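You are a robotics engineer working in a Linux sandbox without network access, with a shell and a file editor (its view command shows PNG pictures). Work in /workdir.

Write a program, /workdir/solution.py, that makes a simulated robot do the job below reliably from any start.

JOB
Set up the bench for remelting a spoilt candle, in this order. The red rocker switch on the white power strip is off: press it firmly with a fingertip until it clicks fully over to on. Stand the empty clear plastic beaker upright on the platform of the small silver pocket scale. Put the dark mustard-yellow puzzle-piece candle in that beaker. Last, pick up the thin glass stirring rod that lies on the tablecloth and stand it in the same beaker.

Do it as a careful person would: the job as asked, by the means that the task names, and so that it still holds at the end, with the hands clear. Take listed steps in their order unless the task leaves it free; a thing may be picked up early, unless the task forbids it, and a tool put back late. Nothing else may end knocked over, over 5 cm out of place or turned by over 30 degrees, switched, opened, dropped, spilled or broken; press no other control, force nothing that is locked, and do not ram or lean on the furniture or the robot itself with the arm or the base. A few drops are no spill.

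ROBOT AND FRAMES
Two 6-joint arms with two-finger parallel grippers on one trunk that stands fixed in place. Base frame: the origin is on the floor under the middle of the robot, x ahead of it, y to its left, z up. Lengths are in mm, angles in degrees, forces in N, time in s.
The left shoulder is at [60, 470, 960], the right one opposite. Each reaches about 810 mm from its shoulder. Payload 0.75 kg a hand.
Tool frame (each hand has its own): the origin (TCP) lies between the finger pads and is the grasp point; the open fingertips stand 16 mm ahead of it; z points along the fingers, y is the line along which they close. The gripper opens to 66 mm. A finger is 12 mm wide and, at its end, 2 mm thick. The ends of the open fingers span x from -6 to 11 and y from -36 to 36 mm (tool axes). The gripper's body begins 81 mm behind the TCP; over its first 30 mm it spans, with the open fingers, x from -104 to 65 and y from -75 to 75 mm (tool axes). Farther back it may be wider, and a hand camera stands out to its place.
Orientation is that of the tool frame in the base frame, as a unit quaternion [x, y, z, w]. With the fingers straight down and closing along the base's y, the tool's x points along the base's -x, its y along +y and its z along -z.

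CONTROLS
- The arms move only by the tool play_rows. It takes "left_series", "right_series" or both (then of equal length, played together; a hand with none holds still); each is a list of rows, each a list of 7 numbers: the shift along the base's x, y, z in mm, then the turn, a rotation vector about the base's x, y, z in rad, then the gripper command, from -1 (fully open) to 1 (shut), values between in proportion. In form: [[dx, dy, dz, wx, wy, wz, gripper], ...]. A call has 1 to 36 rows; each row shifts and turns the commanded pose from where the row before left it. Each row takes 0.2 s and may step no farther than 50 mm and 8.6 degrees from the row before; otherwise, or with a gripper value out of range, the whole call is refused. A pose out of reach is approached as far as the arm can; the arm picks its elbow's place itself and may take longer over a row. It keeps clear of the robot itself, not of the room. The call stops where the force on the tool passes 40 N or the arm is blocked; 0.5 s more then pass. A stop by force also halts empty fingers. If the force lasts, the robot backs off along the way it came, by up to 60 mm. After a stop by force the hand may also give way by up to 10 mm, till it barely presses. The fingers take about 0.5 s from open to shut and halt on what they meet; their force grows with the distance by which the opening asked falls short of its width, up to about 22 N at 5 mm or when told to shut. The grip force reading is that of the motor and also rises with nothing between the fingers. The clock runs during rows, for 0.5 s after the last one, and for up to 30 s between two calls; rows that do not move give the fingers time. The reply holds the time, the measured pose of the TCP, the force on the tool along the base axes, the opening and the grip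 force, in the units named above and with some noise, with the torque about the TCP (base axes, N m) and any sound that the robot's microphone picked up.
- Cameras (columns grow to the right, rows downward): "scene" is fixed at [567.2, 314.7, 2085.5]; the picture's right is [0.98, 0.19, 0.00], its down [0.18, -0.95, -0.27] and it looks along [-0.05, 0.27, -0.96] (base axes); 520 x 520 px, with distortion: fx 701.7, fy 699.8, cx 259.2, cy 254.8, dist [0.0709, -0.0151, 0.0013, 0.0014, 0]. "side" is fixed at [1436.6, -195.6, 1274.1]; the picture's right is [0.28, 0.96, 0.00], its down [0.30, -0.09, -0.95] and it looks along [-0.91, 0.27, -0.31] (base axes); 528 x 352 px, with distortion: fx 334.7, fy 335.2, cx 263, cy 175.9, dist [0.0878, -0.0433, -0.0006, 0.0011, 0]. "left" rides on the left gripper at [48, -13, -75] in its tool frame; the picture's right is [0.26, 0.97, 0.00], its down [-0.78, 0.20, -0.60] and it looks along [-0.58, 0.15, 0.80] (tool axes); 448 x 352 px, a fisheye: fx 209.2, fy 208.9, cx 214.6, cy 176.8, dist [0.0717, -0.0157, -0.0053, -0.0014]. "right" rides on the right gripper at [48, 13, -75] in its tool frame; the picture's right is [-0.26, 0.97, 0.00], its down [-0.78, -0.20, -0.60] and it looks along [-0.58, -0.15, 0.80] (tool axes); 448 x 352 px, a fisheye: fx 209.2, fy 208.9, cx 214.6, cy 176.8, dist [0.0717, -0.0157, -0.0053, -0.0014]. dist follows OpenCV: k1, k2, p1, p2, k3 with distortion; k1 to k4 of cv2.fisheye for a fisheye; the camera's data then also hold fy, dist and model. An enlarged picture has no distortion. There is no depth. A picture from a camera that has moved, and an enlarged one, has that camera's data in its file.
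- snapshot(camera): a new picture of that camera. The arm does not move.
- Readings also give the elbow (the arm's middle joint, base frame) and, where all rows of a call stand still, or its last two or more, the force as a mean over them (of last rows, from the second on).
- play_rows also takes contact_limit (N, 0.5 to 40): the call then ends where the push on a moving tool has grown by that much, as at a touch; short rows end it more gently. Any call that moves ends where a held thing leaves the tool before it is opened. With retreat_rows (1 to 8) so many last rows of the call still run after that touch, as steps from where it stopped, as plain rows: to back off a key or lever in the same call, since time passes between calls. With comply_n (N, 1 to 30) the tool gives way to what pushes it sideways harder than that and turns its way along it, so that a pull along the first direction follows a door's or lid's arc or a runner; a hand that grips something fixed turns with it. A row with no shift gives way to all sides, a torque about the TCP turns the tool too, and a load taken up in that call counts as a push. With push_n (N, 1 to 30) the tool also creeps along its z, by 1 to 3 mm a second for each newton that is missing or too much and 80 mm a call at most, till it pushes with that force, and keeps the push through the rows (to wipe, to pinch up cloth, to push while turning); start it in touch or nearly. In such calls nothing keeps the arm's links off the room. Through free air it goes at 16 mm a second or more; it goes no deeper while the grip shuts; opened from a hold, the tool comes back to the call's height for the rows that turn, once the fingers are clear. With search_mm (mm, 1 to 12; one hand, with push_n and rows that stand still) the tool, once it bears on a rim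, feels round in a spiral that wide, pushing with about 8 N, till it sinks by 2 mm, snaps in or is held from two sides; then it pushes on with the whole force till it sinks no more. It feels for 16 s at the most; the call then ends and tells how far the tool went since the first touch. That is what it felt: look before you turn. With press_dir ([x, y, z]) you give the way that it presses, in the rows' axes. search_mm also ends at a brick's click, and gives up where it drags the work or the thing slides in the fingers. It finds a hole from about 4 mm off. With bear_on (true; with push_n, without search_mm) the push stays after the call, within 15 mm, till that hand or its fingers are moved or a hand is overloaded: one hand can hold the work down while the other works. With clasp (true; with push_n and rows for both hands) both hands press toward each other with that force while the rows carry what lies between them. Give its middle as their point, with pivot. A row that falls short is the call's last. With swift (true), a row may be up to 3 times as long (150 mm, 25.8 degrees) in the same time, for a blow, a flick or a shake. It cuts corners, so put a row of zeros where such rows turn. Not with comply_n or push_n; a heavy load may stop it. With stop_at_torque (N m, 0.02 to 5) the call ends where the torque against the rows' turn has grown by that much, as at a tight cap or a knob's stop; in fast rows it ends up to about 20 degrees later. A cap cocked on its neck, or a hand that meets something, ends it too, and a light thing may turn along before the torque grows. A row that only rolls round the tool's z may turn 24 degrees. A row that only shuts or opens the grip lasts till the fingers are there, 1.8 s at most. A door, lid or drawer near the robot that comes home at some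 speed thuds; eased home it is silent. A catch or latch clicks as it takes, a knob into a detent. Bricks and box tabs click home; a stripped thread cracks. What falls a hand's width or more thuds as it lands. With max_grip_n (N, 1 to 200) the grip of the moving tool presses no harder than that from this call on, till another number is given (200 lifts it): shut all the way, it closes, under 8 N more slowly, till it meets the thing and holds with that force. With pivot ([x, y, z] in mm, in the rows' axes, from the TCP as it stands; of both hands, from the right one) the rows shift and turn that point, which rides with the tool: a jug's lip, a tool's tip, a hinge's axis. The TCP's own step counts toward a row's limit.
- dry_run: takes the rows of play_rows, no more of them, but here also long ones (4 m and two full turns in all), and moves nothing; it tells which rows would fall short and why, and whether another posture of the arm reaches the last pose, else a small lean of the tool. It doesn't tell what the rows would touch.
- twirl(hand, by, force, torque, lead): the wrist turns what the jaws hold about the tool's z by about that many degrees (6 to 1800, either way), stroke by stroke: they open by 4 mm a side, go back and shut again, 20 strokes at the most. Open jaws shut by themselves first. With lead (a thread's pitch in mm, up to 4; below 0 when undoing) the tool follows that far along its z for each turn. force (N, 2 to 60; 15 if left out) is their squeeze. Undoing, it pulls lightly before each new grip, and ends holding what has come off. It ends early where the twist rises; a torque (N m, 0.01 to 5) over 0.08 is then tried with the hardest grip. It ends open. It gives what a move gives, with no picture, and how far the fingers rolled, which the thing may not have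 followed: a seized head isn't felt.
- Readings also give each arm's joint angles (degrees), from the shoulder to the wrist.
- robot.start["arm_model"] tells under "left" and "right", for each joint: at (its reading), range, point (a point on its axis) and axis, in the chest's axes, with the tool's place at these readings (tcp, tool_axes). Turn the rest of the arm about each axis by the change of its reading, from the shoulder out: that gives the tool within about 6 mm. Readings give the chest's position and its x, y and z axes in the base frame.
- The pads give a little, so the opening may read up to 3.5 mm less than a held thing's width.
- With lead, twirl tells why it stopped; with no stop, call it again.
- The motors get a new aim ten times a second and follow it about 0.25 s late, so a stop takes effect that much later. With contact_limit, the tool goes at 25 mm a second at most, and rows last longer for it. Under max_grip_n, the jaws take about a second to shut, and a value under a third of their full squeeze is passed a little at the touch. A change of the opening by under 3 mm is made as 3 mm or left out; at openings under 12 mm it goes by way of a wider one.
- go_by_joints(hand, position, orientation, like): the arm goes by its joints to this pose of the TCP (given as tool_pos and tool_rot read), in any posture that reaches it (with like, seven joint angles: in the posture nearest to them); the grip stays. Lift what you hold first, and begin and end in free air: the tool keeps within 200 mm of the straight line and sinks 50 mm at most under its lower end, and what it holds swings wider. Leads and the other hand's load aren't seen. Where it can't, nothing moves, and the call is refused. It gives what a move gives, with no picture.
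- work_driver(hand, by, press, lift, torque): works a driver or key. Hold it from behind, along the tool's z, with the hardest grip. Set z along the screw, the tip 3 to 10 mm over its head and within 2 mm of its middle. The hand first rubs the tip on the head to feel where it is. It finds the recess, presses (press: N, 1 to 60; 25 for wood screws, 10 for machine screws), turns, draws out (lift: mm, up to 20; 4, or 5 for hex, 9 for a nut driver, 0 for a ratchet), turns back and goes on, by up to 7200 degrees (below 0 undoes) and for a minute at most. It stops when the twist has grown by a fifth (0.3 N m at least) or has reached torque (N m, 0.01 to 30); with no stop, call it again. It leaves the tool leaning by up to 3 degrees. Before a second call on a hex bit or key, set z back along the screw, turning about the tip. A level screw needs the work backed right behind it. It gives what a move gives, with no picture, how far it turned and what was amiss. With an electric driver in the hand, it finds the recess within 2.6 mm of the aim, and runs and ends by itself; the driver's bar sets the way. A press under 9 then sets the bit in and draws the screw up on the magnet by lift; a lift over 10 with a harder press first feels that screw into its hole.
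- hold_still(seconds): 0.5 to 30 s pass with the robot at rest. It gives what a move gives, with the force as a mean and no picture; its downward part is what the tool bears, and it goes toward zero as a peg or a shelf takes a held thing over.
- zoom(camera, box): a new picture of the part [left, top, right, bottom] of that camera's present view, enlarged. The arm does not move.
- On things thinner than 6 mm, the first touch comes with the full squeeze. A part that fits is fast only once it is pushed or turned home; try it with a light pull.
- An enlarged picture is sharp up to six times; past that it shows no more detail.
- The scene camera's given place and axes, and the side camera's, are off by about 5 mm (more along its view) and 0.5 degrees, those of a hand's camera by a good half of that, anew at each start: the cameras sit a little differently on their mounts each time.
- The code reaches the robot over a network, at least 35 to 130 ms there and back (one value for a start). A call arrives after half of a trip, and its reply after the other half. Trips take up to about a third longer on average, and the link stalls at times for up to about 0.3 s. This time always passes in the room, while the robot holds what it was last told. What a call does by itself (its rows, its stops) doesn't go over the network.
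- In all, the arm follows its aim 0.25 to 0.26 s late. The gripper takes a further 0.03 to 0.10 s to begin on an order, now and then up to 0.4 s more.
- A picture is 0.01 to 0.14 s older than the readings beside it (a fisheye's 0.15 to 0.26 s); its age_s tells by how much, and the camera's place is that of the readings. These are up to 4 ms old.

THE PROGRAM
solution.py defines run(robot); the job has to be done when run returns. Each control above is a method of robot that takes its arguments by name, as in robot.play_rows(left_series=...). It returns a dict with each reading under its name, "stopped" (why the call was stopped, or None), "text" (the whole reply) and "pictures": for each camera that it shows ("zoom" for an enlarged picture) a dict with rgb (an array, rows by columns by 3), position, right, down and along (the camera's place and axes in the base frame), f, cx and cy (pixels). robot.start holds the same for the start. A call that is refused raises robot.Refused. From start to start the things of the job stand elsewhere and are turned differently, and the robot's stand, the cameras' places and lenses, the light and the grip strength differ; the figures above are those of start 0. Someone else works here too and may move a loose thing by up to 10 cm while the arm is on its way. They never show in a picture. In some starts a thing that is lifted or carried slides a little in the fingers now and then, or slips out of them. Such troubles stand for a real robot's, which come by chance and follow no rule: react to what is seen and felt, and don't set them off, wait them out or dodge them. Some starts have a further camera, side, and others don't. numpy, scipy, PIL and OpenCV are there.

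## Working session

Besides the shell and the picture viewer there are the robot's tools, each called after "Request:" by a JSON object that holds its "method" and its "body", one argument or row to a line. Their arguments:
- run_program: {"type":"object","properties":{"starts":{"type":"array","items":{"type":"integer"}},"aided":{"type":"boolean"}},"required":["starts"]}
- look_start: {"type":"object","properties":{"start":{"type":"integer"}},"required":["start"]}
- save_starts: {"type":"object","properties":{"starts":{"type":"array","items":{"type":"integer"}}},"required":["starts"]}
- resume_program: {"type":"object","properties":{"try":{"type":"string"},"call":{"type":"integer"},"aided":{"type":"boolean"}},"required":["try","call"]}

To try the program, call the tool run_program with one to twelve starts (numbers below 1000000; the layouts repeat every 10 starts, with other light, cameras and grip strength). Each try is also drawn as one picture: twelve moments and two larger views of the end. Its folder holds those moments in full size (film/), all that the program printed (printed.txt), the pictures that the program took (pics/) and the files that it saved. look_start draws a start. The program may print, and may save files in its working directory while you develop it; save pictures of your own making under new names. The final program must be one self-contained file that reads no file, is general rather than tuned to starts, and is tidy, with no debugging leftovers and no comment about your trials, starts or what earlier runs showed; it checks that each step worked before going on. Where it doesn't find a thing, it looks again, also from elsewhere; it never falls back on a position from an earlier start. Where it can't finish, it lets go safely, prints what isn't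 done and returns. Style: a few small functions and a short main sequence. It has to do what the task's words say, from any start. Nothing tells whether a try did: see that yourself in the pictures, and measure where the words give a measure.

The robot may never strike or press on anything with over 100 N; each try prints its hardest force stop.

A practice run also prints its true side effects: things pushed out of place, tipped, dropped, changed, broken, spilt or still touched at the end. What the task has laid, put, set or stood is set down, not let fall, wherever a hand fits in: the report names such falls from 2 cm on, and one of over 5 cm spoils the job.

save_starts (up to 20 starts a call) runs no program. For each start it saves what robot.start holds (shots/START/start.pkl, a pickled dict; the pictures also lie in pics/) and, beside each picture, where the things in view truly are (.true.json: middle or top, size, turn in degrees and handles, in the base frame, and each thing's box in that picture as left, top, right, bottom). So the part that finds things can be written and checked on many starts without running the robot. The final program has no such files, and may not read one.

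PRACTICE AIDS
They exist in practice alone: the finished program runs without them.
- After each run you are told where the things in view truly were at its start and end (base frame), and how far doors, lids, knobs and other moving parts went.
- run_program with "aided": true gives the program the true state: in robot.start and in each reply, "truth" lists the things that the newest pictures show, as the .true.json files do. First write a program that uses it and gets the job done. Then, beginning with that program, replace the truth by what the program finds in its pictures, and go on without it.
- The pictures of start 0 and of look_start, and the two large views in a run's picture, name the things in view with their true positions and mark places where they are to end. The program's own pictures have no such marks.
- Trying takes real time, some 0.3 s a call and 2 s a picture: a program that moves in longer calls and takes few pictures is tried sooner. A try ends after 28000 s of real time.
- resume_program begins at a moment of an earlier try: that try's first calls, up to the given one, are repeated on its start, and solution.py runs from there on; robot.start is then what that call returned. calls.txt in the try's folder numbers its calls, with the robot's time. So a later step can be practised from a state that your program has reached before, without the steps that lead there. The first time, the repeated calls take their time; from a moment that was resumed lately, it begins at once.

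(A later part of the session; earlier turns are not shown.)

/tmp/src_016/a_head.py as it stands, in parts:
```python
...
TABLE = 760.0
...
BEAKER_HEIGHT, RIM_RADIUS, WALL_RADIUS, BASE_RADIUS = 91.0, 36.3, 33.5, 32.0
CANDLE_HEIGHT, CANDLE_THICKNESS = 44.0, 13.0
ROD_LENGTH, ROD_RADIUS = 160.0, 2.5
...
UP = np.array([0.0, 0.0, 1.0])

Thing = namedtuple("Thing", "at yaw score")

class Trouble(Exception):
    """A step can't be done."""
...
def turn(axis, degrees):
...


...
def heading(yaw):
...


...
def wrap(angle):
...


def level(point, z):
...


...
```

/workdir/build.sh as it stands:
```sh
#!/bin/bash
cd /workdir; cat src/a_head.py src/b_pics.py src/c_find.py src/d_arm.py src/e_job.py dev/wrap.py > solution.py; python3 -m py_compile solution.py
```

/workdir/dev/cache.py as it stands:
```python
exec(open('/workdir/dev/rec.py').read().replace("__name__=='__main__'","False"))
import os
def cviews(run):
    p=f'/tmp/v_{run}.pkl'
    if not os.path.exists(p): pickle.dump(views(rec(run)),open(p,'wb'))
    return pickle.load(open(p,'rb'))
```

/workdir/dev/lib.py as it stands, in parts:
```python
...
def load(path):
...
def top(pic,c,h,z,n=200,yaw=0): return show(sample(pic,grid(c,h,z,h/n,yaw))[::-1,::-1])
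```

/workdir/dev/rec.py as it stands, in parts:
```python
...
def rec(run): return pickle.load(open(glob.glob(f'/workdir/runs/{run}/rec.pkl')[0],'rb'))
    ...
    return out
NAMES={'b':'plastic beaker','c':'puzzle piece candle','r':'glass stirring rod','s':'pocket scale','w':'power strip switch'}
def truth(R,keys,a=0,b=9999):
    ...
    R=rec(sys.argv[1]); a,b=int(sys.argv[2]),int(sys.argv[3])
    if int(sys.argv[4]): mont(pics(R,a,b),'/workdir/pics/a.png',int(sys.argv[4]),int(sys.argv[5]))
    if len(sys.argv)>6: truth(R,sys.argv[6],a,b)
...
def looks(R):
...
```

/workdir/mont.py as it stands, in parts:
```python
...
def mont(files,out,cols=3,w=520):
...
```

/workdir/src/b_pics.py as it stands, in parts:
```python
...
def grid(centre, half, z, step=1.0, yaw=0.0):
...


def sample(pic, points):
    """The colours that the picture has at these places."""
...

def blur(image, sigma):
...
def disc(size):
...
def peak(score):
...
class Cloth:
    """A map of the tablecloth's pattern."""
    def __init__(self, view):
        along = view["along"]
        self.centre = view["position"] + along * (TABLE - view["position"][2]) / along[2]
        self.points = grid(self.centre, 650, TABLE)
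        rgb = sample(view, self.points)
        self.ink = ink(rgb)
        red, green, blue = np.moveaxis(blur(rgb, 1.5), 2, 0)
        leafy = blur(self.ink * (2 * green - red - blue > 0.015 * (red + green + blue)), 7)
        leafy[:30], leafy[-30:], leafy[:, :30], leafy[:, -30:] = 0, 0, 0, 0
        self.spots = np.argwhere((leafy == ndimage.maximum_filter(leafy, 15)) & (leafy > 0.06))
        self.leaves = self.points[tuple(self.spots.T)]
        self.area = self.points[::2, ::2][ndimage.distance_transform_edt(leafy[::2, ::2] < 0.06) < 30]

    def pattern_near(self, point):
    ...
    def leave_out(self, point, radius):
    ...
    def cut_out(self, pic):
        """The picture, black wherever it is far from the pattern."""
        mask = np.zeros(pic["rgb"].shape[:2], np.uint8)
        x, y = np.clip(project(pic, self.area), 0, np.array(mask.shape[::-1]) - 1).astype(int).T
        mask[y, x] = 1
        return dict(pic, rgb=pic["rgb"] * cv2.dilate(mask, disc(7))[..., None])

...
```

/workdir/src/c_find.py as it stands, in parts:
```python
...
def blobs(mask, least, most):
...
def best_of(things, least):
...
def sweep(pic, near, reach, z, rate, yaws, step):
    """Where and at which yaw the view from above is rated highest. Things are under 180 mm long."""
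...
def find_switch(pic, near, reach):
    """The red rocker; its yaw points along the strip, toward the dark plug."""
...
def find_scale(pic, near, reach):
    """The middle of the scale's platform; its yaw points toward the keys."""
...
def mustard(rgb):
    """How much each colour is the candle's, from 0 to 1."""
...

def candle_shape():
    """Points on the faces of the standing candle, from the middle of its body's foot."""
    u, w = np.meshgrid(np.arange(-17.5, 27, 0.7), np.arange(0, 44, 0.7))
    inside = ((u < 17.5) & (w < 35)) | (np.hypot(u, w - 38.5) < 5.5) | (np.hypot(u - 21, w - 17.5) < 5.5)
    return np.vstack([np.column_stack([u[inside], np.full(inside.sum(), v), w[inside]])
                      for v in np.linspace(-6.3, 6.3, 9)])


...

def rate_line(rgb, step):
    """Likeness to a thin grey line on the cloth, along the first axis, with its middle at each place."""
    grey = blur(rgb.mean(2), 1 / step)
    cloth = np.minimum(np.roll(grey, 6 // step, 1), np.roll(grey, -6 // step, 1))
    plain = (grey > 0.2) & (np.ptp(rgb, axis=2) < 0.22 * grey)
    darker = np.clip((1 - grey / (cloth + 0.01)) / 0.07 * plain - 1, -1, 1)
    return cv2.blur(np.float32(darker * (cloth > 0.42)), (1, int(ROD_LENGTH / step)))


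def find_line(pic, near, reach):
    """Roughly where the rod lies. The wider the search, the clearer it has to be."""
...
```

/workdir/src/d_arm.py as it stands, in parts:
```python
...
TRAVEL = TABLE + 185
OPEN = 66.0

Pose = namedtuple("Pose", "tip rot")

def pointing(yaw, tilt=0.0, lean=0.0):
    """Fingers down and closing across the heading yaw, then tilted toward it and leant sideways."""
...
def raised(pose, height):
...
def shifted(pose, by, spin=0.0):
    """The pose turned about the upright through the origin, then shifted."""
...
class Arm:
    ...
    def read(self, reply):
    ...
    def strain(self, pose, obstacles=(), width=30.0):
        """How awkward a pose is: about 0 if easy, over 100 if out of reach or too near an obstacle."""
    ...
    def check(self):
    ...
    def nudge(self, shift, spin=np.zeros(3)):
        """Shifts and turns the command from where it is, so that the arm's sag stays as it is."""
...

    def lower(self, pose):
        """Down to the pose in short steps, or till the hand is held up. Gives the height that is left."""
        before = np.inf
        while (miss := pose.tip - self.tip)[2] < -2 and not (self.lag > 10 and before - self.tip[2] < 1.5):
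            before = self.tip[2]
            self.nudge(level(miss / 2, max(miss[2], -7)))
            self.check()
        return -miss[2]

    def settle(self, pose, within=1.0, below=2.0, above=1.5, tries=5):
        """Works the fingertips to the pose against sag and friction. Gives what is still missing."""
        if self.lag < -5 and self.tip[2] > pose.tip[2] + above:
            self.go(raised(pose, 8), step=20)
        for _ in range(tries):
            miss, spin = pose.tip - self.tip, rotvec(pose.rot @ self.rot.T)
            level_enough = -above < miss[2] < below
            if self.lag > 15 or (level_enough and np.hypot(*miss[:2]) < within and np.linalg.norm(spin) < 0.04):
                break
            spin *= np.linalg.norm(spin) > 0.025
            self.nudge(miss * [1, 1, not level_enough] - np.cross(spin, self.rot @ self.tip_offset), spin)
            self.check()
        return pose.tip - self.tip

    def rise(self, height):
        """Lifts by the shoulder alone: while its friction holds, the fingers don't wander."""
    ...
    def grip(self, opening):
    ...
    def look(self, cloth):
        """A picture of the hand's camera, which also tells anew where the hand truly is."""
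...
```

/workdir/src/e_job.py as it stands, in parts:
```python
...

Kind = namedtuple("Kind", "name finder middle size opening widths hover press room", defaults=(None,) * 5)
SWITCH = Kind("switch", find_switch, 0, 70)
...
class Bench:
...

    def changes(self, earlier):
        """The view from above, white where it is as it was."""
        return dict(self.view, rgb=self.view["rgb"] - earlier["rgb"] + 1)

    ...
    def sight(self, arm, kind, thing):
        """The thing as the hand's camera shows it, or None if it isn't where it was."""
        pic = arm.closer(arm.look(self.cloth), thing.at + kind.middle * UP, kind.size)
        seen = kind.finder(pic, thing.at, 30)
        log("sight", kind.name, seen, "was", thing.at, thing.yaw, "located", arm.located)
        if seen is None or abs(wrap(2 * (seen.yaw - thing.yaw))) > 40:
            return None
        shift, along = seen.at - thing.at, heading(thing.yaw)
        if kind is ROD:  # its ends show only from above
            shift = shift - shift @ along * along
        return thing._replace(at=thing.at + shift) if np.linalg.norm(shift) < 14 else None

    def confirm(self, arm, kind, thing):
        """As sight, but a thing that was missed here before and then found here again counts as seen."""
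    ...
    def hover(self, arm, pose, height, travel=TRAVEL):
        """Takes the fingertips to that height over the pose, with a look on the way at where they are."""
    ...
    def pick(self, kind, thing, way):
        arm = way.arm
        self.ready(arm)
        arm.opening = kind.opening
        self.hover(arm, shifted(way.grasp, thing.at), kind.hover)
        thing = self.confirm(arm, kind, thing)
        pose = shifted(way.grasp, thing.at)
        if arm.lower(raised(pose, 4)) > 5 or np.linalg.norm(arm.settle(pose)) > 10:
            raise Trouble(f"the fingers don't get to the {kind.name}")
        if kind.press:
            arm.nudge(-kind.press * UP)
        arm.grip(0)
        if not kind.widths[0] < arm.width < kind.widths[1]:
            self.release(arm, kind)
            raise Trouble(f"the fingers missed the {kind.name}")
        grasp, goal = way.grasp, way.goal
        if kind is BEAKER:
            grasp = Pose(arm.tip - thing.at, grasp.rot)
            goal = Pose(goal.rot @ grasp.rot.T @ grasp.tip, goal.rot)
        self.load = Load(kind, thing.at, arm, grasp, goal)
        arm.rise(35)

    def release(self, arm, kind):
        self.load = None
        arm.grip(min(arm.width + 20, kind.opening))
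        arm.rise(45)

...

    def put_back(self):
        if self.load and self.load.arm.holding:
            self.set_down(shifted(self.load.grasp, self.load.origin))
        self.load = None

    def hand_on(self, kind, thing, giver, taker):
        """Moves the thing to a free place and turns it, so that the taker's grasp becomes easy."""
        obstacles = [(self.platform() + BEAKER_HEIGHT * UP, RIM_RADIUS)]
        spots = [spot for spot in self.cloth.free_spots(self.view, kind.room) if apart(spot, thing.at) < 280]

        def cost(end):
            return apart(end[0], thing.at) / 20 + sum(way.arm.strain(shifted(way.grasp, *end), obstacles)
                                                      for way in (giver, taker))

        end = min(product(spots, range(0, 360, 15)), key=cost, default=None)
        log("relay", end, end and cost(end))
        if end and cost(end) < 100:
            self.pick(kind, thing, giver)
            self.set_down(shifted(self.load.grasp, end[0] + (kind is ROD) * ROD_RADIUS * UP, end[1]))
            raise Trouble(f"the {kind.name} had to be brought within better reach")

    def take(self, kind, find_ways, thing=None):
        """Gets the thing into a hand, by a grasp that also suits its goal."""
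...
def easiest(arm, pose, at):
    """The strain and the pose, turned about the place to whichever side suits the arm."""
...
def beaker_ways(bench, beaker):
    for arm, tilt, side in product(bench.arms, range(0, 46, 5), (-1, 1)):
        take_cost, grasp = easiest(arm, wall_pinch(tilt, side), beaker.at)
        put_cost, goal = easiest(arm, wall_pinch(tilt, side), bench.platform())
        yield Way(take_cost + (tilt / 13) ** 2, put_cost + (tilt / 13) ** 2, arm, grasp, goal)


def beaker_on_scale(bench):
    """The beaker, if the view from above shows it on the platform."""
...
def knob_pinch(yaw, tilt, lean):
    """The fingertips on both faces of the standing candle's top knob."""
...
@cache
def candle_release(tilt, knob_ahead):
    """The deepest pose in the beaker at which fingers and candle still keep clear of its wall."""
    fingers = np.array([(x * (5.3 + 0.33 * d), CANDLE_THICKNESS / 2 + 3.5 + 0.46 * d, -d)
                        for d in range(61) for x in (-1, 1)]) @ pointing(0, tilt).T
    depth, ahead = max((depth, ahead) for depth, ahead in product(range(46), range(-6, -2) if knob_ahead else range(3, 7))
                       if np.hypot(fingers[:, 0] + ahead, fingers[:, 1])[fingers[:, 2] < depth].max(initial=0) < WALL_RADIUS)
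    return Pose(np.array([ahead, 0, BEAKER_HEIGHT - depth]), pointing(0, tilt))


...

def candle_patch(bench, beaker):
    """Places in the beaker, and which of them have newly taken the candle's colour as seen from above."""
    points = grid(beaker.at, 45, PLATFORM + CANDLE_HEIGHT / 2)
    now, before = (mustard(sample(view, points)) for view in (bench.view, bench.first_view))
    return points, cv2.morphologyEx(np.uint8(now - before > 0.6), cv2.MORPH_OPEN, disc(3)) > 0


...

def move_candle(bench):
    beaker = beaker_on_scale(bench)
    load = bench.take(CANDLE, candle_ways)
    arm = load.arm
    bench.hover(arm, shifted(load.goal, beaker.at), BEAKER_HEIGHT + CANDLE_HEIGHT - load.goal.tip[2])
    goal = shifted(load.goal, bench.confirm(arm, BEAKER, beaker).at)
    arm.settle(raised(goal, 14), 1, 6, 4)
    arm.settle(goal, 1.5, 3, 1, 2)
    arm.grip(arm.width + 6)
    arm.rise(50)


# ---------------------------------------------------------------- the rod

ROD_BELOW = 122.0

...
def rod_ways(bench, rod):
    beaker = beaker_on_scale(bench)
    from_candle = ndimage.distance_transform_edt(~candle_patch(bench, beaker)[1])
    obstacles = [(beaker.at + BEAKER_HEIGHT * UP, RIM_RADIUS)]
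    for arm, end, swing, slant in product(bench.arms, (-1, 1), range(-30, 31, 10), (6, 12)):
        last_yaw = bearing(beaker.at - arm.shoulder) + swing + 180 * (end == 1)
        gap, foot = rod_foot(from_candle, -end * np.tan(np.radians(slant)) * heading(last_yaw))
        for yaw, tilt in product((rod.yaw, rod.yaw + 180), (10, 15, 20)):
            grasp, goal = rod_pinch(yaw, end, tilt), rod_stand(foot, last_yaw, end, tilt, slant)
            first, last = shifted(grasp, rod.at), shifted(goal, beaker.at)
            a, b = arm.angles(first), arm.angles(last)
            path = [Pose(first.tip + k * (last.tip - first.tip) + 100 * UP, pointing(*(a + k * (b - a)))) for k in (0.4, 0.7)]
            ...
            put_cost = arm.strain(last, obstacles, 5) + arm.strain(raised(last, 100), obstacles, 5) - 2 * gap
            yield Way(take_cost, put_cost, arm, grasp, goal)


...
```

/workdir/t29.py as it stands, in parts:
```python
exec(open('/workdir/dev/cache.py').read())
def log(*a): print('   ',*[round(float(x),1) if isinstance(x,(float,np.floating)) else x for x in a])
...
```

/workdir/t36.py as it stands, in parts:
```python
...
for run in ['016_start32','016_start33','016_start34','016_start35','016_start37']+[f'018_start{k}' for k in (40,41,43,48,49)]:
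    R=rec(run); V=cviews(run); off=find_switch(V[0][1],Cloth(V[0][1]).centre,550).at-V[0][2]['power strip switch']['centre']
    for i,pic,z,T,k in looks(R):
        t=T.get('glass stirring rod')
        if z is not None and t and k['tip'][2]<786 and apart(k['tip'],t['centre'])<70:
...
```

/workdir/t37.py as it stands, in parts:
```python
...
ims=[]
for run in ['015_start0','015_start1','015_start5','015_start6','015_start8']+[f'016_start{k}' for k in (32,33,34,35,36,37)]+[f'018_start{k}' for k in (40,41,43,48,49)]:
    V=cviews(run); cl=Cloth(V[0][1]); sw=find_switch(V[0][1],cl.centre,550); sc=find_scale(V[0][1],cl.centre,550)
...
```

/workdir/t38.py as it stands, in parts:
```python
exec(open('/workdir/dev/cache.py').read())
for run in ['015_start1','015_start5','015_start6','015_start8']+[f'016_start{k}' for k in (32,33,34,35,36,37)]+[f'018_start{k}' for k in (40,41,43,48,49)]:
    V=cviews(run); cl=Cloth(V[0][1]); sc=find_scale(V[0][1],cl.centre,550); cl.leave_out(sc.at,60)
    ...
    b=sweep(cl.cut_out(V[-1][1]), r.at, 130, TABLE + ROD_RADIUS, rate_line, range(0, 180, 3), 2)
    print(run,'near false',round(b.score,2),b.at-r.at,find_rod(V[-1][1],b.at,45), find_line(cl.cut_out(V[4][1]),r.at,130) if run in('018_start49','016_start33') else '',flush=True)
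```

```bash
cd /workdir && cat > t39.py <<'E'
exec(open('/workdir/dev/cache.py').read())
ims=[]
V=cviews('019_start50'); cl=Cloth(V[0][1]); v=V[3][1]
ims+=[top(v,[500,410],150,762.5,200),top(cl.cut_out(v),[500,410],150,762.5,200)]
print(find_line(cl.cut_out(v),[504,355],40),find_line(cl.cut_out(v),[500,460],40))
V=cviews('019_start56'); ims+=[top(V[3][1],[500,100],100,773,200),top(V[3][1],[495,88],35,773,200)]
R=rec('019_start56'); L=[l for l in looks(R) if l[0] in(141,)]
ims+=[top(L[0][2],[495,88],35,773,200)]
V=cviews('019_start52'); ims+=[top(V[-1][1],[504,20],70,800,200)]
mont(ims,'pics/a.png',3,400)
E
python3 t39.py; tail -42 runs/019_start52/log.txt | grep -v "^on scale\|^patch" | cut -c1-150; python3 dev/rec.py 019_start52 0 999 0 0 rc | tail -12
```

```text
Thing(at=array([498.3, 360.7, 762.5], dtype=float32), yaw=135, score=np.float64(0.9824391603469849)) Thing(at=array([502.8, 479.8, 762.5], dtype=float32), yaw=45, score=np.float64(0.82386314868927))
  #182 t=176 r n=1 tip [350.3 -88.6 761.3] lag [-2.9 -4.1  4.7] ang [183.1  10.4   0.3] F [-15.  -17.7   6.9] w 26.5 
  #183 t=177 r n=1 tip [351.  -87.2 761.6] lag [-3.6 -3.9  5. ] ang [183.3  10.5   0.4] F [-15.5 -18.5   7.7] w 26.5 
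  #184 t=178 r n=1 tip [351.2 -86.8 761.5] lag [-3.4 -3.5 12.9] ang [183.4  10.5   0.3] F [-15.5 -18.8  17.9] w 25.7 
  #185 t=179 r n=0 tip [351.7 -83.3 761.2] lag [-3.1 -0.2 12.5] ang [183.3   9.9  -0.1] F [-6.7 -7.6 15.4] w 3.5 
  #186 t=181 r n=5 tip [357.6 -76.2 780.2] lag [ -8.4  -7.3 -19.3] ang [183.5   8.1  -2.2] F [-0.3  1.3 -9.2] w 3.5 
  #187 t=182 r n=2 tip [361.9 -71.3 799.6] lag [ -7.5  -6.7 -18.9] ang [183.7   6.7  -3.7] F [-0.2  0.3 -8.3] w 3.5 
  #188 t=190 r n=32 tip [ 517.2   45.  1034.7] lag [-1.9  2.2  2.2] ang [196.6 -72.7   1.4] F [0.2 1.5 4.3] w 3.5 
  #189 t=191 r n=1 tip [ 520.6   44.1 1021. ] lag [ -0.2   3.8 -11.2] ang [198.2 -73.1   0.8] F [ 6.1 14.   1.7] w 3.5 
  #190 t=192 r n=1 tip [ 519.1   41.8 1012.7] lag [ -0.    3.2 -19.3] ang [198.3 -72.6   1.2] F [10.1 18.8 -1.4] w 3.5 
  #191 t=193 r n=1 tip [ 519.4   41.7 1012.8] lag [  0.3   2.8 -12.4] ang [198.2 -73.    0.9] F [ 7.6 14.8  1.3] w 3.5 
  #192 t=194 r n=1 tip [ 519.1   41.  1010.6] lag [ 0.2  1.7 -7.7] ang [198.3 -73.3   0.6] F [ 5.6 11.7  2. ] w 3.5 
  #193 t=195 r n=1 tip [ 519.4   41.6 1012. ] lag [0.6 1.5 0.5] ang [198.2 -73.9   0.2] F [3.7 6.9 3.9] w 3.5 
  #194 t=196 r n=1 tip [ 519.2   40.7 1008.7] lag [0.6 0.2 4.2] ang [198.2 -74.    0.1] F [0.6 3.7 6.3] w 3.5 
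  #195 t=196 r n=1 tip [ 519.9   41.3 1001.1] lag [ 1.4 -0.1  3.5] ang [198.1 -74.1  -0. ] F [0.4 4.2 5.8] w 3.5 
  #196 t=198 r n=1 tip [519.2  40.8 994.1] lag [ 1.1 -1.1  3.5] ang [198.2 -74.1  -0.1] F [2.2 3.4 5.2] w 3.5 
  #197 t=198 r n=1 tip [519.4  41.9 986. ] lag [ 1.4 -0.9  2.4] ang [198.1 -73.9   0.1] F [-0.1 -0.2  4.5] w 3.5 
  #198 t=200 r n=1 tip [519.7  42.7 979.9] lag [ 1.9 -0.5  3.2] ang [198.3 -74.1  -0. ] F [2.5 3.5 5.2] w 3.5 
  #199 t=200 r n=1 tip [519.   42.8 972.6] lag [ 1.6 -0.3  2.9] ang [198.3 -74.   -0.1] F [2.2 1.3 4.7] w 3.5 
  #200 t=201 r n=1 tip [518.8  43.1 966.3] lag [1.4 0.1 3.6] ang [198.4 -74.1  -0.1] F [3.7 4.1 4.5] w 3.5 
  #201 t=202 r n=1 tip [518.4  42.9 960.1] lag [0.9 0.2 4.4] ang [198.4 -74.1  -0.1] F [2.6 3.1 5. ] w 3.5 
  #202 t=203 r n=1 tip [518.   42.6 951.9] lag [0.3 0.  3.1] ang [198.5 -74.   -0.1] F [3.6 2.9 5.4] w 3.5 
  #203 t=204 r n=1 tip [518.2  43.1 943.7] lag [-0.   0.6  2. ] ang [198.5 -73.8  -0.1] F [1.8 0.3 5.1] w 3.5 
  #204 t=205 r n=1 tip [518.3  43.5 936.7] lag [-0.3  1.3  1.9] ang [198.6 -74.   -0. ] F [3.1 4.  4.6] w 3.5 
  #205 t=206 r n=1 tip [517.9  43.1 930.1] lag [-1.   1.4  2.2] ang [198.6 -74.   -0.1] F [2.3 3.3 5. ] w 3.5 
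  #206 t=207 r n=1 tip [517.4  43.1 923.7] lag [-2.   1.7  2.8] ang [198.6 -74.   -0.1] F [1.6 4.  4.9] w 3.5 
  #207 t=208 r n=1 tip [517.7  42.8 914.7] lag [-2.6  1.7  0.9] ang [198.6 -73.7   0.1] F [-0.4 -0.2  4.9] w 3.5 
  #208 t=209 r n=1 tip [518.7  42.5 909.1] lag [-2.3  1.5  2.2] ang [198.8 -73.9  -0.1] F [0.2 1.  5.4] w 3.5 
  #209 t=210 r n=1 tip [518.6  42.6 903.2] lag [-2.5  1.6  3.2] ang [198.8 -74.   -0. ] F [2.4 3.4 4.5] w 3.5 
  #210 t=211 r n=1 tip [519.5  41.6 895.2] lag [-1.8  0.6  2.2] ang [198.7 -73.9   0. ] F [-0.6  0.   4.8] w 3.5 
  #211 t=212 r n=1 tip [520.   41.7 895.1] lag [-1.   0.3  8.9] ang [198.7 -74.6   0.1] F [ -6.5 -11.1   9.3] w 3.5 
  #212 t=213 r n=1 tip [520.7  42.2 894.8] lag [ 0.2  0.5 15.4] ang [198.6 -75.2   0. ] F [ -7.7 -13.4  13. ] w 3.5 
  #213 t=215 r n=0 tip [520.8  41.9 894.4] lag [ 0.3  0.2 15.1] ang [198.6 -75.    0.4] F [-2.7 -2.8  0. ] w 21.6 
  #214 t=217 r n=5 tip [465.8  21.2 903.3] lag [ -0.4  -1.6 -21.5] ang [197.6 -71.3   1.9] F [10.9 17.  -9.3] w 21.6 
  #215 t=218 r n=2 tip [465.2  18.2 955.3] lag [ -0.6  -2.1 -26.7] ang [196.7 -67.9   4.7] F [-0.3 -2.3 -8.2] w 21.6 
  #217 t=228 r n=42 tip [ 241.4 -448.6 1096. ] lag [3.1 2.  5.2] ang [ 1.2 -1.1  1.7] F [9.9 2.  9.1] w 21.6 
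standing 0.64
205 r [522, 38, 896] yaw -140.0 tilt 174 z [816.0, 976.0]
206 r [522, 38, 889] yaw -140.0 tilt 174 z [809.0, 969.0]
207 r [522, 37, 880] yaw -140.0 tilt 174 z [801.0, 960.0]
208 r [523, 37, 875] yaw -140.0 tilt 174 z [795.0, 955.0]
209 r [523, 37, 869] yaw -140.0 tilt 174 z [789.0, 949.0]
210 r [524, 36, 861] yaw -140.0 tilt 174 z [781.0, 941.0]
211 r [524, 36, 861] yaw -140.0 tilt 174 z [781.0, 940.0]
212 r [525, 36, 860] yaw -140.0 tilt 173 z [781.0, 940.0]
213 c [504, 18, 803] yaw 140.0 tilt 0 z [781.0, 825.0]
213 r [529, 36, 857] yaw -133.0 tilt 160 z [780.0, 933.0]
214 c [500, 19, 803] yaw 142.0 tilt 0 z [781.0, 825.0]
214 r [527, 35, 856] yaw -131.0 tilt 159 z [780.0, 933.0]
```

View /workdir/pics/a.png

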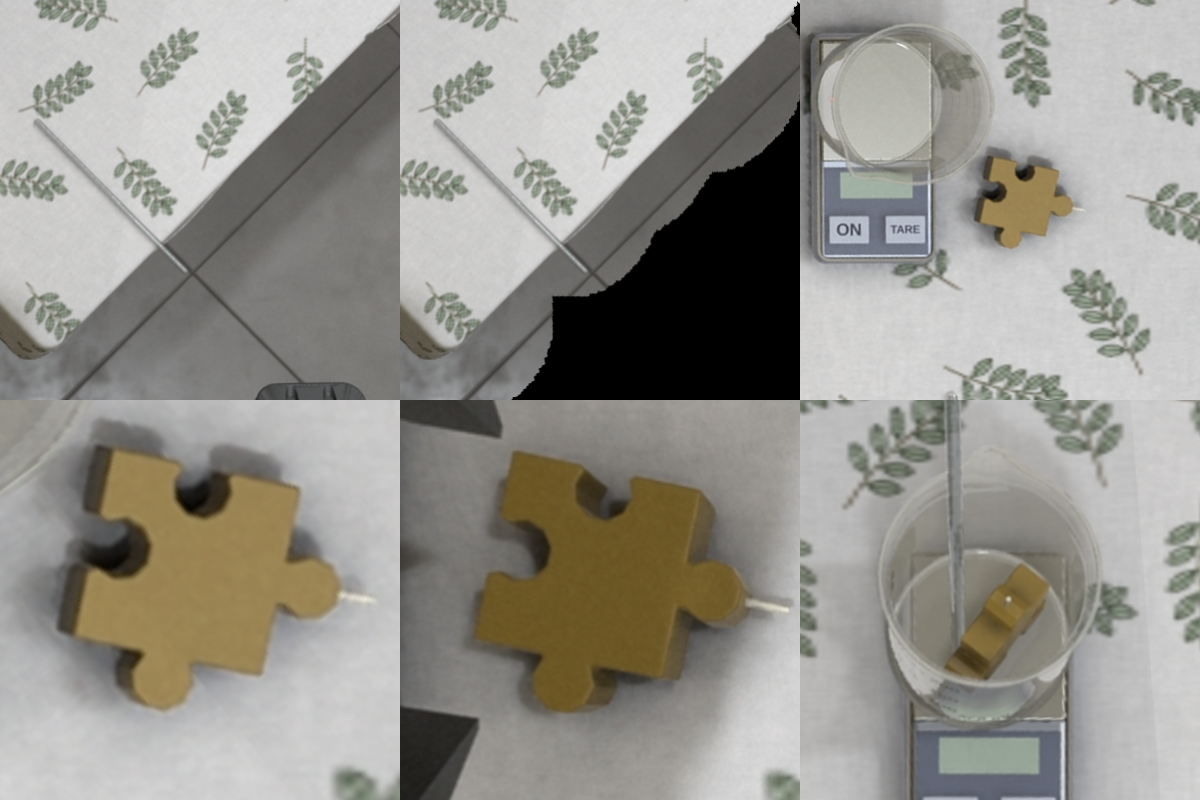

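```bash
cd /workdir && python3 - <<'E'
def sub(path, old, new, n=1):
    s=open(path).read(); assert s.count(old)==1, (path, old, s.count(old))
    open(path,'w').write(s.replace(old,new))
def between(path, a, b, new):
    s=open(path).read(); i=s.index(a); j=s.index(b,i); open(path,'w').write(s[:i]+new+s[j:])
J='src/e_job.py'; A='src/d_arm.py'; C='src/c_find.py'; B='src/b_pics.py'; H='src/a_head.py'
sub(H,'Thing = namedtuple("Thing", "at yaw score")','Thing = namedtuple("Thing", "at yaw score fallen", defaults=[False])')
sub(B,'''        self.area = self.points[::2, ::2][ndimage.distance_transform_edt(leafy[::2, ::2] < 0.06) < 30]
''','''        wide = ndimage.distance_transform_edt(leafy[::2, ::2] < 0.06) < 45
        self.area = self.points[::2, ::2][ndimage.distance_transform_edt(wide) > 37]
''')
sub(B,'"""The picture, black wherever it is far from the pattern."""','"""The picture, black beyond the outline of the pattern."""')
sub(C,'''np.float32(darker * (cloth > 0.42))''','''np.float32(darker * np.clip(cloth / 0.35 - 1, 0, 1))''')
between(C,'def candle_shape():','def rate_line(','''@cache
def candle_shape(fallen):
    """Points of the candle, from the middle of its foot or, when it has fallen, of the face it lies on."""
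    u, v, w = np.meshgrid(np.arange(-17.5, 27, 0.7), np.linspace(-6.3, 6.3, 9), np.arange(-17.5, 27, 0.7))
    knobs, sockets = (np.minimum(np.hypot(u - at, w), np.hypot(u, w - at)) < 5.5 for at in (21, -14))
    inside = ((np.maximum(u, w) < 17.5) | knobs) & ~sockets
    return np.stack([u, w, v + 6.3] if fallen else [u, v, w + 17.5], -1)[inside]


def fit_candle(pic, at, yaws, fallen):
    """Where and at which yaw the candle's outline, and the white wick on a standing one, fit the picture best."""
    eye, points, found = pic["position"], grid(at, 64, TABLE + 20), []
    colour = mustard(sample(pic, points))
    tops = sample(pic, grid(at, 16, TABLE + CANDLE_HEIGHT + 2, 0.5))[..., 2]
    wick = cv2.morphologyEx(blur(tops, 1), cv2.MORPH_TOPHAT, disc(11)) * (blur(tops, 8) < 0.6)
    wick = np.minimum(blur(cv2.dilate(wick, disc(7)), 2)[::2, ::2], 0.25) * (not fallen)
    for yaw in yaws:
        rays = at + candle_shape(fallen) @ turn("z", yaw).T - eye
        cells = np.round(eye + rays * (TABLE + 20 - eye[2]) / rays[:, 2:] - points[16, 16])[:, :2].astype(int)
        outline = np.zeros((97, 97), np.float32)
        outline[tuple(np.clip(cells, 0, 96).T)] = 1
        outline = cv2.morphologyEx(outline, cv2.MORPH_CLOSE, disc(3))
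        border = cv2.dilate(outline, disc(11)) - outline
        score = cv2.matchTemplate(colour, outline / outline.sum() - border / border.sum(), cv2.TM_CCORR) + 0.4 * wick
        found.append(Thing(at + [*np.subtract(peak(score), 16), 0], yaw, score.max(), fallen))
    return max(found, key=lambda t: t.score)


def find_candle(pic, near, reach):
    """The candle. Its yaw points toward the side knob; a fallen one has its other knob 90 degrees on."""
    points, found = grid(near, reach + 30, TABLE + 20), []
    patches = blobs(cv2.morphologyEx(np.uint8(mustard(sample(pic, points)) > 0.9), cv2.MORPH_OPEN, disc(3)), 150, 3000)
    for blob, fallen in product(patches, (False, True)):
        rough = fit_candle(pic, level(points[blob].mean(0), TABLE), range(0, 360, 10), fallen)
        found.append(fit_candle(pic, rough.at, rough.yaw + np.arange(-8, 9, 2), fallen))
    return best_of(found, 0.68)


''')
between(A,'    def lower(self','    def settle(self','''    def lower(self, pose):
        """Down to the pose in short steps, or till the hand is held up. Gives the height that is left."""
        before = np.inf
        while (miss := pose.tip - self.tip)[2] < -2 and not (self.lag > TOUCH and before - self.tip[2] < 1):
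            before = self.tip[2]
            self.nudge(level(miss / 2, max(miss[2], np.clip(self.lag - TOUCH - 1, -7, -2))))
            self.check()
        return -miss[2]

''')
sub(A,'if self.lag > 15 or','if self.lag > TOUCH or')
sub(A,'OPEN = 66.0\n','OPEN = 66.0\nTOUCH = 14.0  # friction alone holds the hand less far above its command\n')
between(J,'Kind = namedtuple','Load = ','''Kind = namedtuple("Kind", "name finder middle size hover press room", defaults=(None,) * 3)
SWITCH = Kind("switch", find_switch, 0, 70)
SCALE = Kind("scale", find_scale, 0, 110)
BEAKER = Kind("beaker", find_beaker, 60, 90, hover=32, press=0, room=52)
CANDLE = Kind("candle", find_candle, 20, 60, hover=22, press=0, room=42)
ROD = Kind("rod", find_rod, 0, 110, hover=20, press=8, room=85)

# A way to move a thing. The grasp is reckoned from the thing's place, the goal from that of its target.
Way = namedtuple("Way", "take_cost put_cost arm grasp width goal")
''')
sub(J,'''    def changes(self, earlier):
''','''    def obstacles(self):
        """The beaker on the scale and the scale's keys, as the tops and radii of upright cylinders."""
        platform = self.platform()
        return [(platform + BEAKER_HEIGHT * UP, RIM_RADIUS), (platform + 52 * heading(self.seen[SCALE].yaw), 30)]

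    def changes(self, earlier):
''')
sub(J,'if seen is None or abs(','if seen is None or seen.fallen != thing.fallen or abs(')
sub(J,'arm.opening = kind.opening\n','arm.opening = way.width + 21\n')
sub(J,'''        if not kind.widths[0] < arm.width < kind.widths[1]:
            self.release(arm, kind)
''','''        if not arm.holding or abs(arm.width - way.width) > 4:
            self.release(arm)
''')
between(J,'    def release(self','    def put_back','''    def release(self, arm):
        self.load = None
        arm.grip(min(arm.width + 20, OPEN))
        arm.rise(45)

    def set_down(self, pose):
        """Carries the load low over the table and lowers it, by this pose of the fingers, till it stands."""
        arm = self.load.arm
        self.hover(arm, pose, 20, pose.tip[2] + 60)
        arm.look(self.cloth)
        arm.settle(raised(pose, 12), 1, 6, 4, 3)
        if arm.lower(raised(pose, -20)) > 38:
            raise Trouble(f"the {self.load.kind.name} doesn't get down to its place")
        self.release(arm)

''')
sub(J,'''        obstacles = [(self.platform() + BEAKER_HEIGHT * UP, RIM_RADIUS)]
''','')
sub(J,'''sum(way.arm.strain(shifted(way.grasp, *end), obstacles)''','''sum(way.arm.strain(shifted(way.grasp, *end), self.obstacles())''')
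sub(J,'put_cost + (tilt / 13) ** 2, arm, grasp, goal)','put_cost + (tilt / 13) ** 2, arm, grasp, 6, goal)')
between(J,'@cache\ndef candle_release','def candle_patch','''def edge_pinch(knob_yaw, side, tilt):
    """The fingertips on a knob of the fallen candle and on the edge across from it."""
    height = 3 + 5.3 * abs(np.sin(np.radians(tilt)))
    return Pose(4.5 * heading(knob_yaw) + height * UP, pointing(knob_yaw + 90 * side, tilt))


@cache
def candle_release(tilt, width, offsets):
    """The deepest pose in the beaker, at one of these offsets from its middle, where the fingers clear its wall."""
    fingers = np.array([(x * (5.3 + 0.33 * d), width / 2 + 3.5 + 0.46 * d, -d)
                        for d in range(61) for x in (-1, 1)]) @ pointing(0, tilt).T
    depth, ahead = max((depth, ahead) for depth, ahead in product(range(46), offsets)
                       if np.hypot(fingers[:, 0] + ahead, fingers[:, 1])[fingers[:, 2] < depth].max(initial=0) < WALL_RADIUS)
    return Pose(np.array([ahead, 0, BEAKER_HEIGHT - depth]), pointing(0, tilt))


def standing_ways(bench, candle):
    for arm, tilt, half_turn in product(bench.arms, range(-10, 41, 5), (0, 180)):
        release = candle_release(tilt, CANDLE_THICKNESS, range(3, 7) if half_turn else range(-6, -2))
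        put_cost, goal = easiest(arm, release, bench.platform())
        for lean, more in product(range(-16, 17, 4), (-10, -5, 0, 5, 10)):
            grasp = knob_pinch(candle.yaw + half_turn, tilt + more, lean)
            take_cost = arm.strain(shifted(grasp, candle.at), bench.obstacles()) + (lean / 3) ** 2 + (more / 3) ** 2
            yield Way(take_cost, put_cost + 1.5 * (goal.tip[2] - 50), arm, grasp, CANDLE_THICKNESS, goal)


def fallen_ways(bench, candle):
    for arm, last_tilt in product(bench.arms, range(0, 41, 5)):
        put_cost, goal = easiest(arm, candle_release(last_tilt, CANDLE_HEIGHT, range(3)), bench.platform())
        for knob, side, tilt in product((0, 90), (-1, 1), range(-30, 31, 5)):
            grasp = edge_pinch(candle.yaw + knob, side, tilt)
            take_cost = arm.strain(shifted(grasp, candle.at), bench.obstacles(), OPEN) + (tilt / 8) ** 2
            yield Way(take_cost, put_cost + 1.5 * (goal.tip[2] - 70), arm, grasp, CANDLE_HEIGHT, goal)


def candle_ways(bench, candle):
    return fallen_ways(bench, candle) if candle.fallen else standing_ways(bench, candle)


''')
between(J,'def move_candle(bench):','# ---------------------------------------------------------------- the rod','''def move_candle(bench):
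    """Lets the candle go as deep in the beaker as the fingers fit."""
    beaker = beaker_on_scale(bench)
    _, _, arm, grasp, goal = bench.take(CANDLE, candle_ways)
    height = BEAKER_HEIGHT + 48 - goal.tip[2]
    bench.hover(arm, shifted(goal, beaker.at), height)
    goal = shifted(goal, bench.confirm(arm, BEAKER, beaker).at)
    arm.settle(raised(goal, height - 4), 1.5, 6, 8)
    if arm.lower(goal) > grasp.tip[2] + 4:
        raise Trouble("the candle doesn't get past the beaker's rim")
    arm.grip(arm.width + 6)
    arm.rise(50)


''')
sub(J,'''    obstacles = [(beaker.at + BEAKER_HEIGHT * UP, RIM_RADIUS)]
    for arm, end, swing''','''    obstacles = bench.obstacles()
    for arm, end, swing''')
sub(J,'yield Way(take_cost, put_cost, arm, grasp, goal)','yield Way(take_cost, put_cost, arm, grasp, 2 * ROD_RADIUS, goal)')
E
./build.sh; cat > t40.py <<'E'
exec(open('/workdir/dev/cache.py').read())
runs=['015_start0','015_start1','015_start5','015_start6','015_start8']+[f'016_start{k}' for k in (32,33,34,35,36,37)]+[f'018_start{k}' for k in (40,41,43,48,49)]+[f'019_start{k}' for k in (50,52,54,55,56,57)]
ims=[]
for run in runs:
    V=cviews(run); cl=Cloth(V[0][1]); sw=find_switch(V[0][1],cl.centre,550); sc=find_scale(V[0][1],cl.centre,550)
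    raw=lambda v: sweep(v, cl.centre, 550, TABLE + ROD_RADIUS, rate_line, range(0, 180, 3), 2)
    cl.leave_out(sw.at+45*heading(sw.yaw),85); cl.leave_out(sc.at,60)
    r=raw(cl.cut_out(V[0][1])); extra=raw(cl.cut_out(V[4][1])).score if run in('018_start49','016_start33','019_start52') else 0
    if run[-2:] in('t0','40','50','43','35','t5'): ims.append(top(cl.cut_out(V[0][1]),cl.centre,500,760,200))
    cl.leave_out(r.at,60); b=raw(cl.cut_out(V[0][1]))
    c=find_candle(V[0][1],cl.centre,550); T=V[0][2]; off=sw.at-T['power strip switch']['centre']; tc=T['puzzle piece candle']
    other=fit_candle(V[0][1],c.at,range(0,360,5),True).score
    print(run,'rod',round(r.score,2),(r.at-off-T['glass stirring rod']['centre'])[:2],'moved',round(extra,2),'false',round(b.score,2),(b.at-sw.at)[:2],b.yaw,'| candle',round(c.score,2),c.fallen,round(other,2),(c.at-off-tc['centre'])[:2],wrap(c.yaw-tc['yaw']),flush=True)
mont(ims,'pics/a.png',3,400)
V=cviews('019_start56'); c=find_candle(V[3][1],Cloth(V[0][1]).centre,550); print(c, fit_candle(V[3][1],c.at,range(0,360,5),False))
for l in looks(rec('019_start56')):
    if l[2] is not None and l[0]>130: print(l[0],find_candle(l[2],c.at,30))
E
python3 t40.py
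```

```text
015_start0 rod 0.8 [4.1 2. ] moved 0 false 0.32 [155.6 143.8] 45 | candle 0.99 False 0.43 [ 4.2 -4.9] -2.0
015_start1 rod 0.78 [ 5.  -0.5] moved 0 false 0.3 [263.  -17.5] 0 | candle 0.97 False 0.51 [ 3.8 -5.4] 0.0
015_start5 rod 0.78 [-0.5 -2.5] moved 0 false 0.47 [ 190.7 -747.8] 81 | candle 0.92 False 0.56 [ 4.4 -6.8] -2.0
015_start6 rod 0.81 [3.8 0.3] moved 0 false 0.27 [ 226.  -570.3] 9 | candle 0.97 False 0.58 [ 7.8 -0.7] -1.0
015_start8 rod 0.8 [ 2.  -3.5] moved 0 false 0.35 [270.5 -23.5] 177 | candle 0.96 False 0.42 [ 7.3 -4.7] 3.0
016_start32 rod 0.78 [0. 5.] moved 0 false 0.35 [188. -10.] 0 | candle 0.85 False 0.38 [-4.1  2.7] -2.0
016_start33 rod 0.8 [-0.5  1. ] moved 0.92 false 0.44 [ 209.9 -571.1] 12 | candle 0.95 False 0.42 [ 0.9 -5.3] 1.0
016_start34 rod 0.79 [4.5 2.5] moved 0 false 0.44 [ 138.  -146.5] 156 | candle 0.94 False 0.51 [3.4 5. ] -1.0
016_start35 rod 0.8 [ 3.  -3.2] moved 0 false 0.28 [217.   -8.2] 0 | candle 1.01 False 0.44 [ 6.8 -7.7] 0.0
016_start36 rod 0.8 [-0. -2.] moved 0 false 0.33 [274.6 -19.3] 15 | candle 0.98 False 0.41 [ 4.  -3.7] 1.0
016_start37 rod 0.8 [1. 2.] moved 0 false 0.44 [ 128.4 -143.9] 156 | candle 0.96 False 0.44 [ 3.9 -0.6] 1.0
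018_start40 rod 0.86 [ 2.3 -1.3] moved 0 false 0.24 [ 32.7 219.1] 123 | candle 0.94 False 0.6 [  3.8 -10.4] 2.0
018_start41 rod 0.79 [2. 1.] moved 0 false 0.22 [ 110.4 -161.1] 159 | candle 0.91 False 0.38 [ 3.  -2.8] 2.0
018_start43 rod 0.8 [1.5 3.5] moved 0 false 0.34 [ 239.  -561.8] 9 | candle 0.94 False 0.41 [ 1.6 -1.6] 1.0
018_start48 rod 0.79 [-1.   2.5] moved 0 false 0.39 [242.8 -25.5] 177 | candle 0.94 False 0.43 [1.7 0.2] 0.0
018_start49 rod 0.79 [0. 2.] moved 0.59 false 0.32 [238.9 -14.3] 177 | candle 0.95 False 0.55 [1. 3.] -1.0
019_start50 rod 0.8 [-0.2 -0.3] moved 0 false 0.28 [-14.2 202.2] 135 | candle 0.96 False 0.51 [ 2.1 -8.1] 0.0
019_start52 rod 0.8 [1.5 2. ] moved 0.74 false 0.34 [ 271.9 -555.8] 12 | candle 1.01 False 0.41 [-4.6  0.8] 0.0
019_start54 rod 0.79 [1. 1.] moved 0 false 0.44 [ 147.9 -158.3] 156 | candle 0.96 False 0.47 [0.7 3.4] -1.0
019_start55 rod 0.76 [5.5 8. ] moved 0 false 0.36 [230.5 -14.5] 177 | candle 0.93 False 0.56 [10.3  4.8] 4.0
019_start56 rod 0.79 [ 1.  -0.5] moved 0 false 0.24 [ 137.5 -148.8] 156 | candle 0.96 False 0.59 [ 6.9 -2.1] 1.0
019_start57 rod 0.79 [-0.   2.5] moved 0 false 0.44 [ 129.6 -158. ] 156 | candle 0.99 False 0.53 [ 3.7 -0.4] 1.0
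Thing(at=array([501.7,  89.8, 760. ]), yaw=np.int64(168), score=np.float32(0.8593598), fallen=True) Thing(at=array([495.7,  90.8, 760. ]), yaw=315, score=np.float32(0.5593436), fallen=False)
141 Thing(at=array([501.1,  90.9, 760. ]), yaw=np.int64(168), score=np.float32(0.89828795), fallen=True)
174 Thing(at=array([501.8,  90. , 760. ]), yaw=np.int64(166), score=np.float32(0.82729393), fallen=True)
210 Thing(at=array([501.8,  90.5, 760. ]), yaw=np.int64(168), score=np.float32(0.8264282), fallen=True)
255 Thing(at=array([501.1,  91.1, 760. ]), yaw=np.int64(168), score=np.float32(0.8967836), fallen=True)
299 Thing(at=array([501.,  91., 760.]), yaw=np.int64(168), score=np.float32(0.89890707), fallen=True)
```

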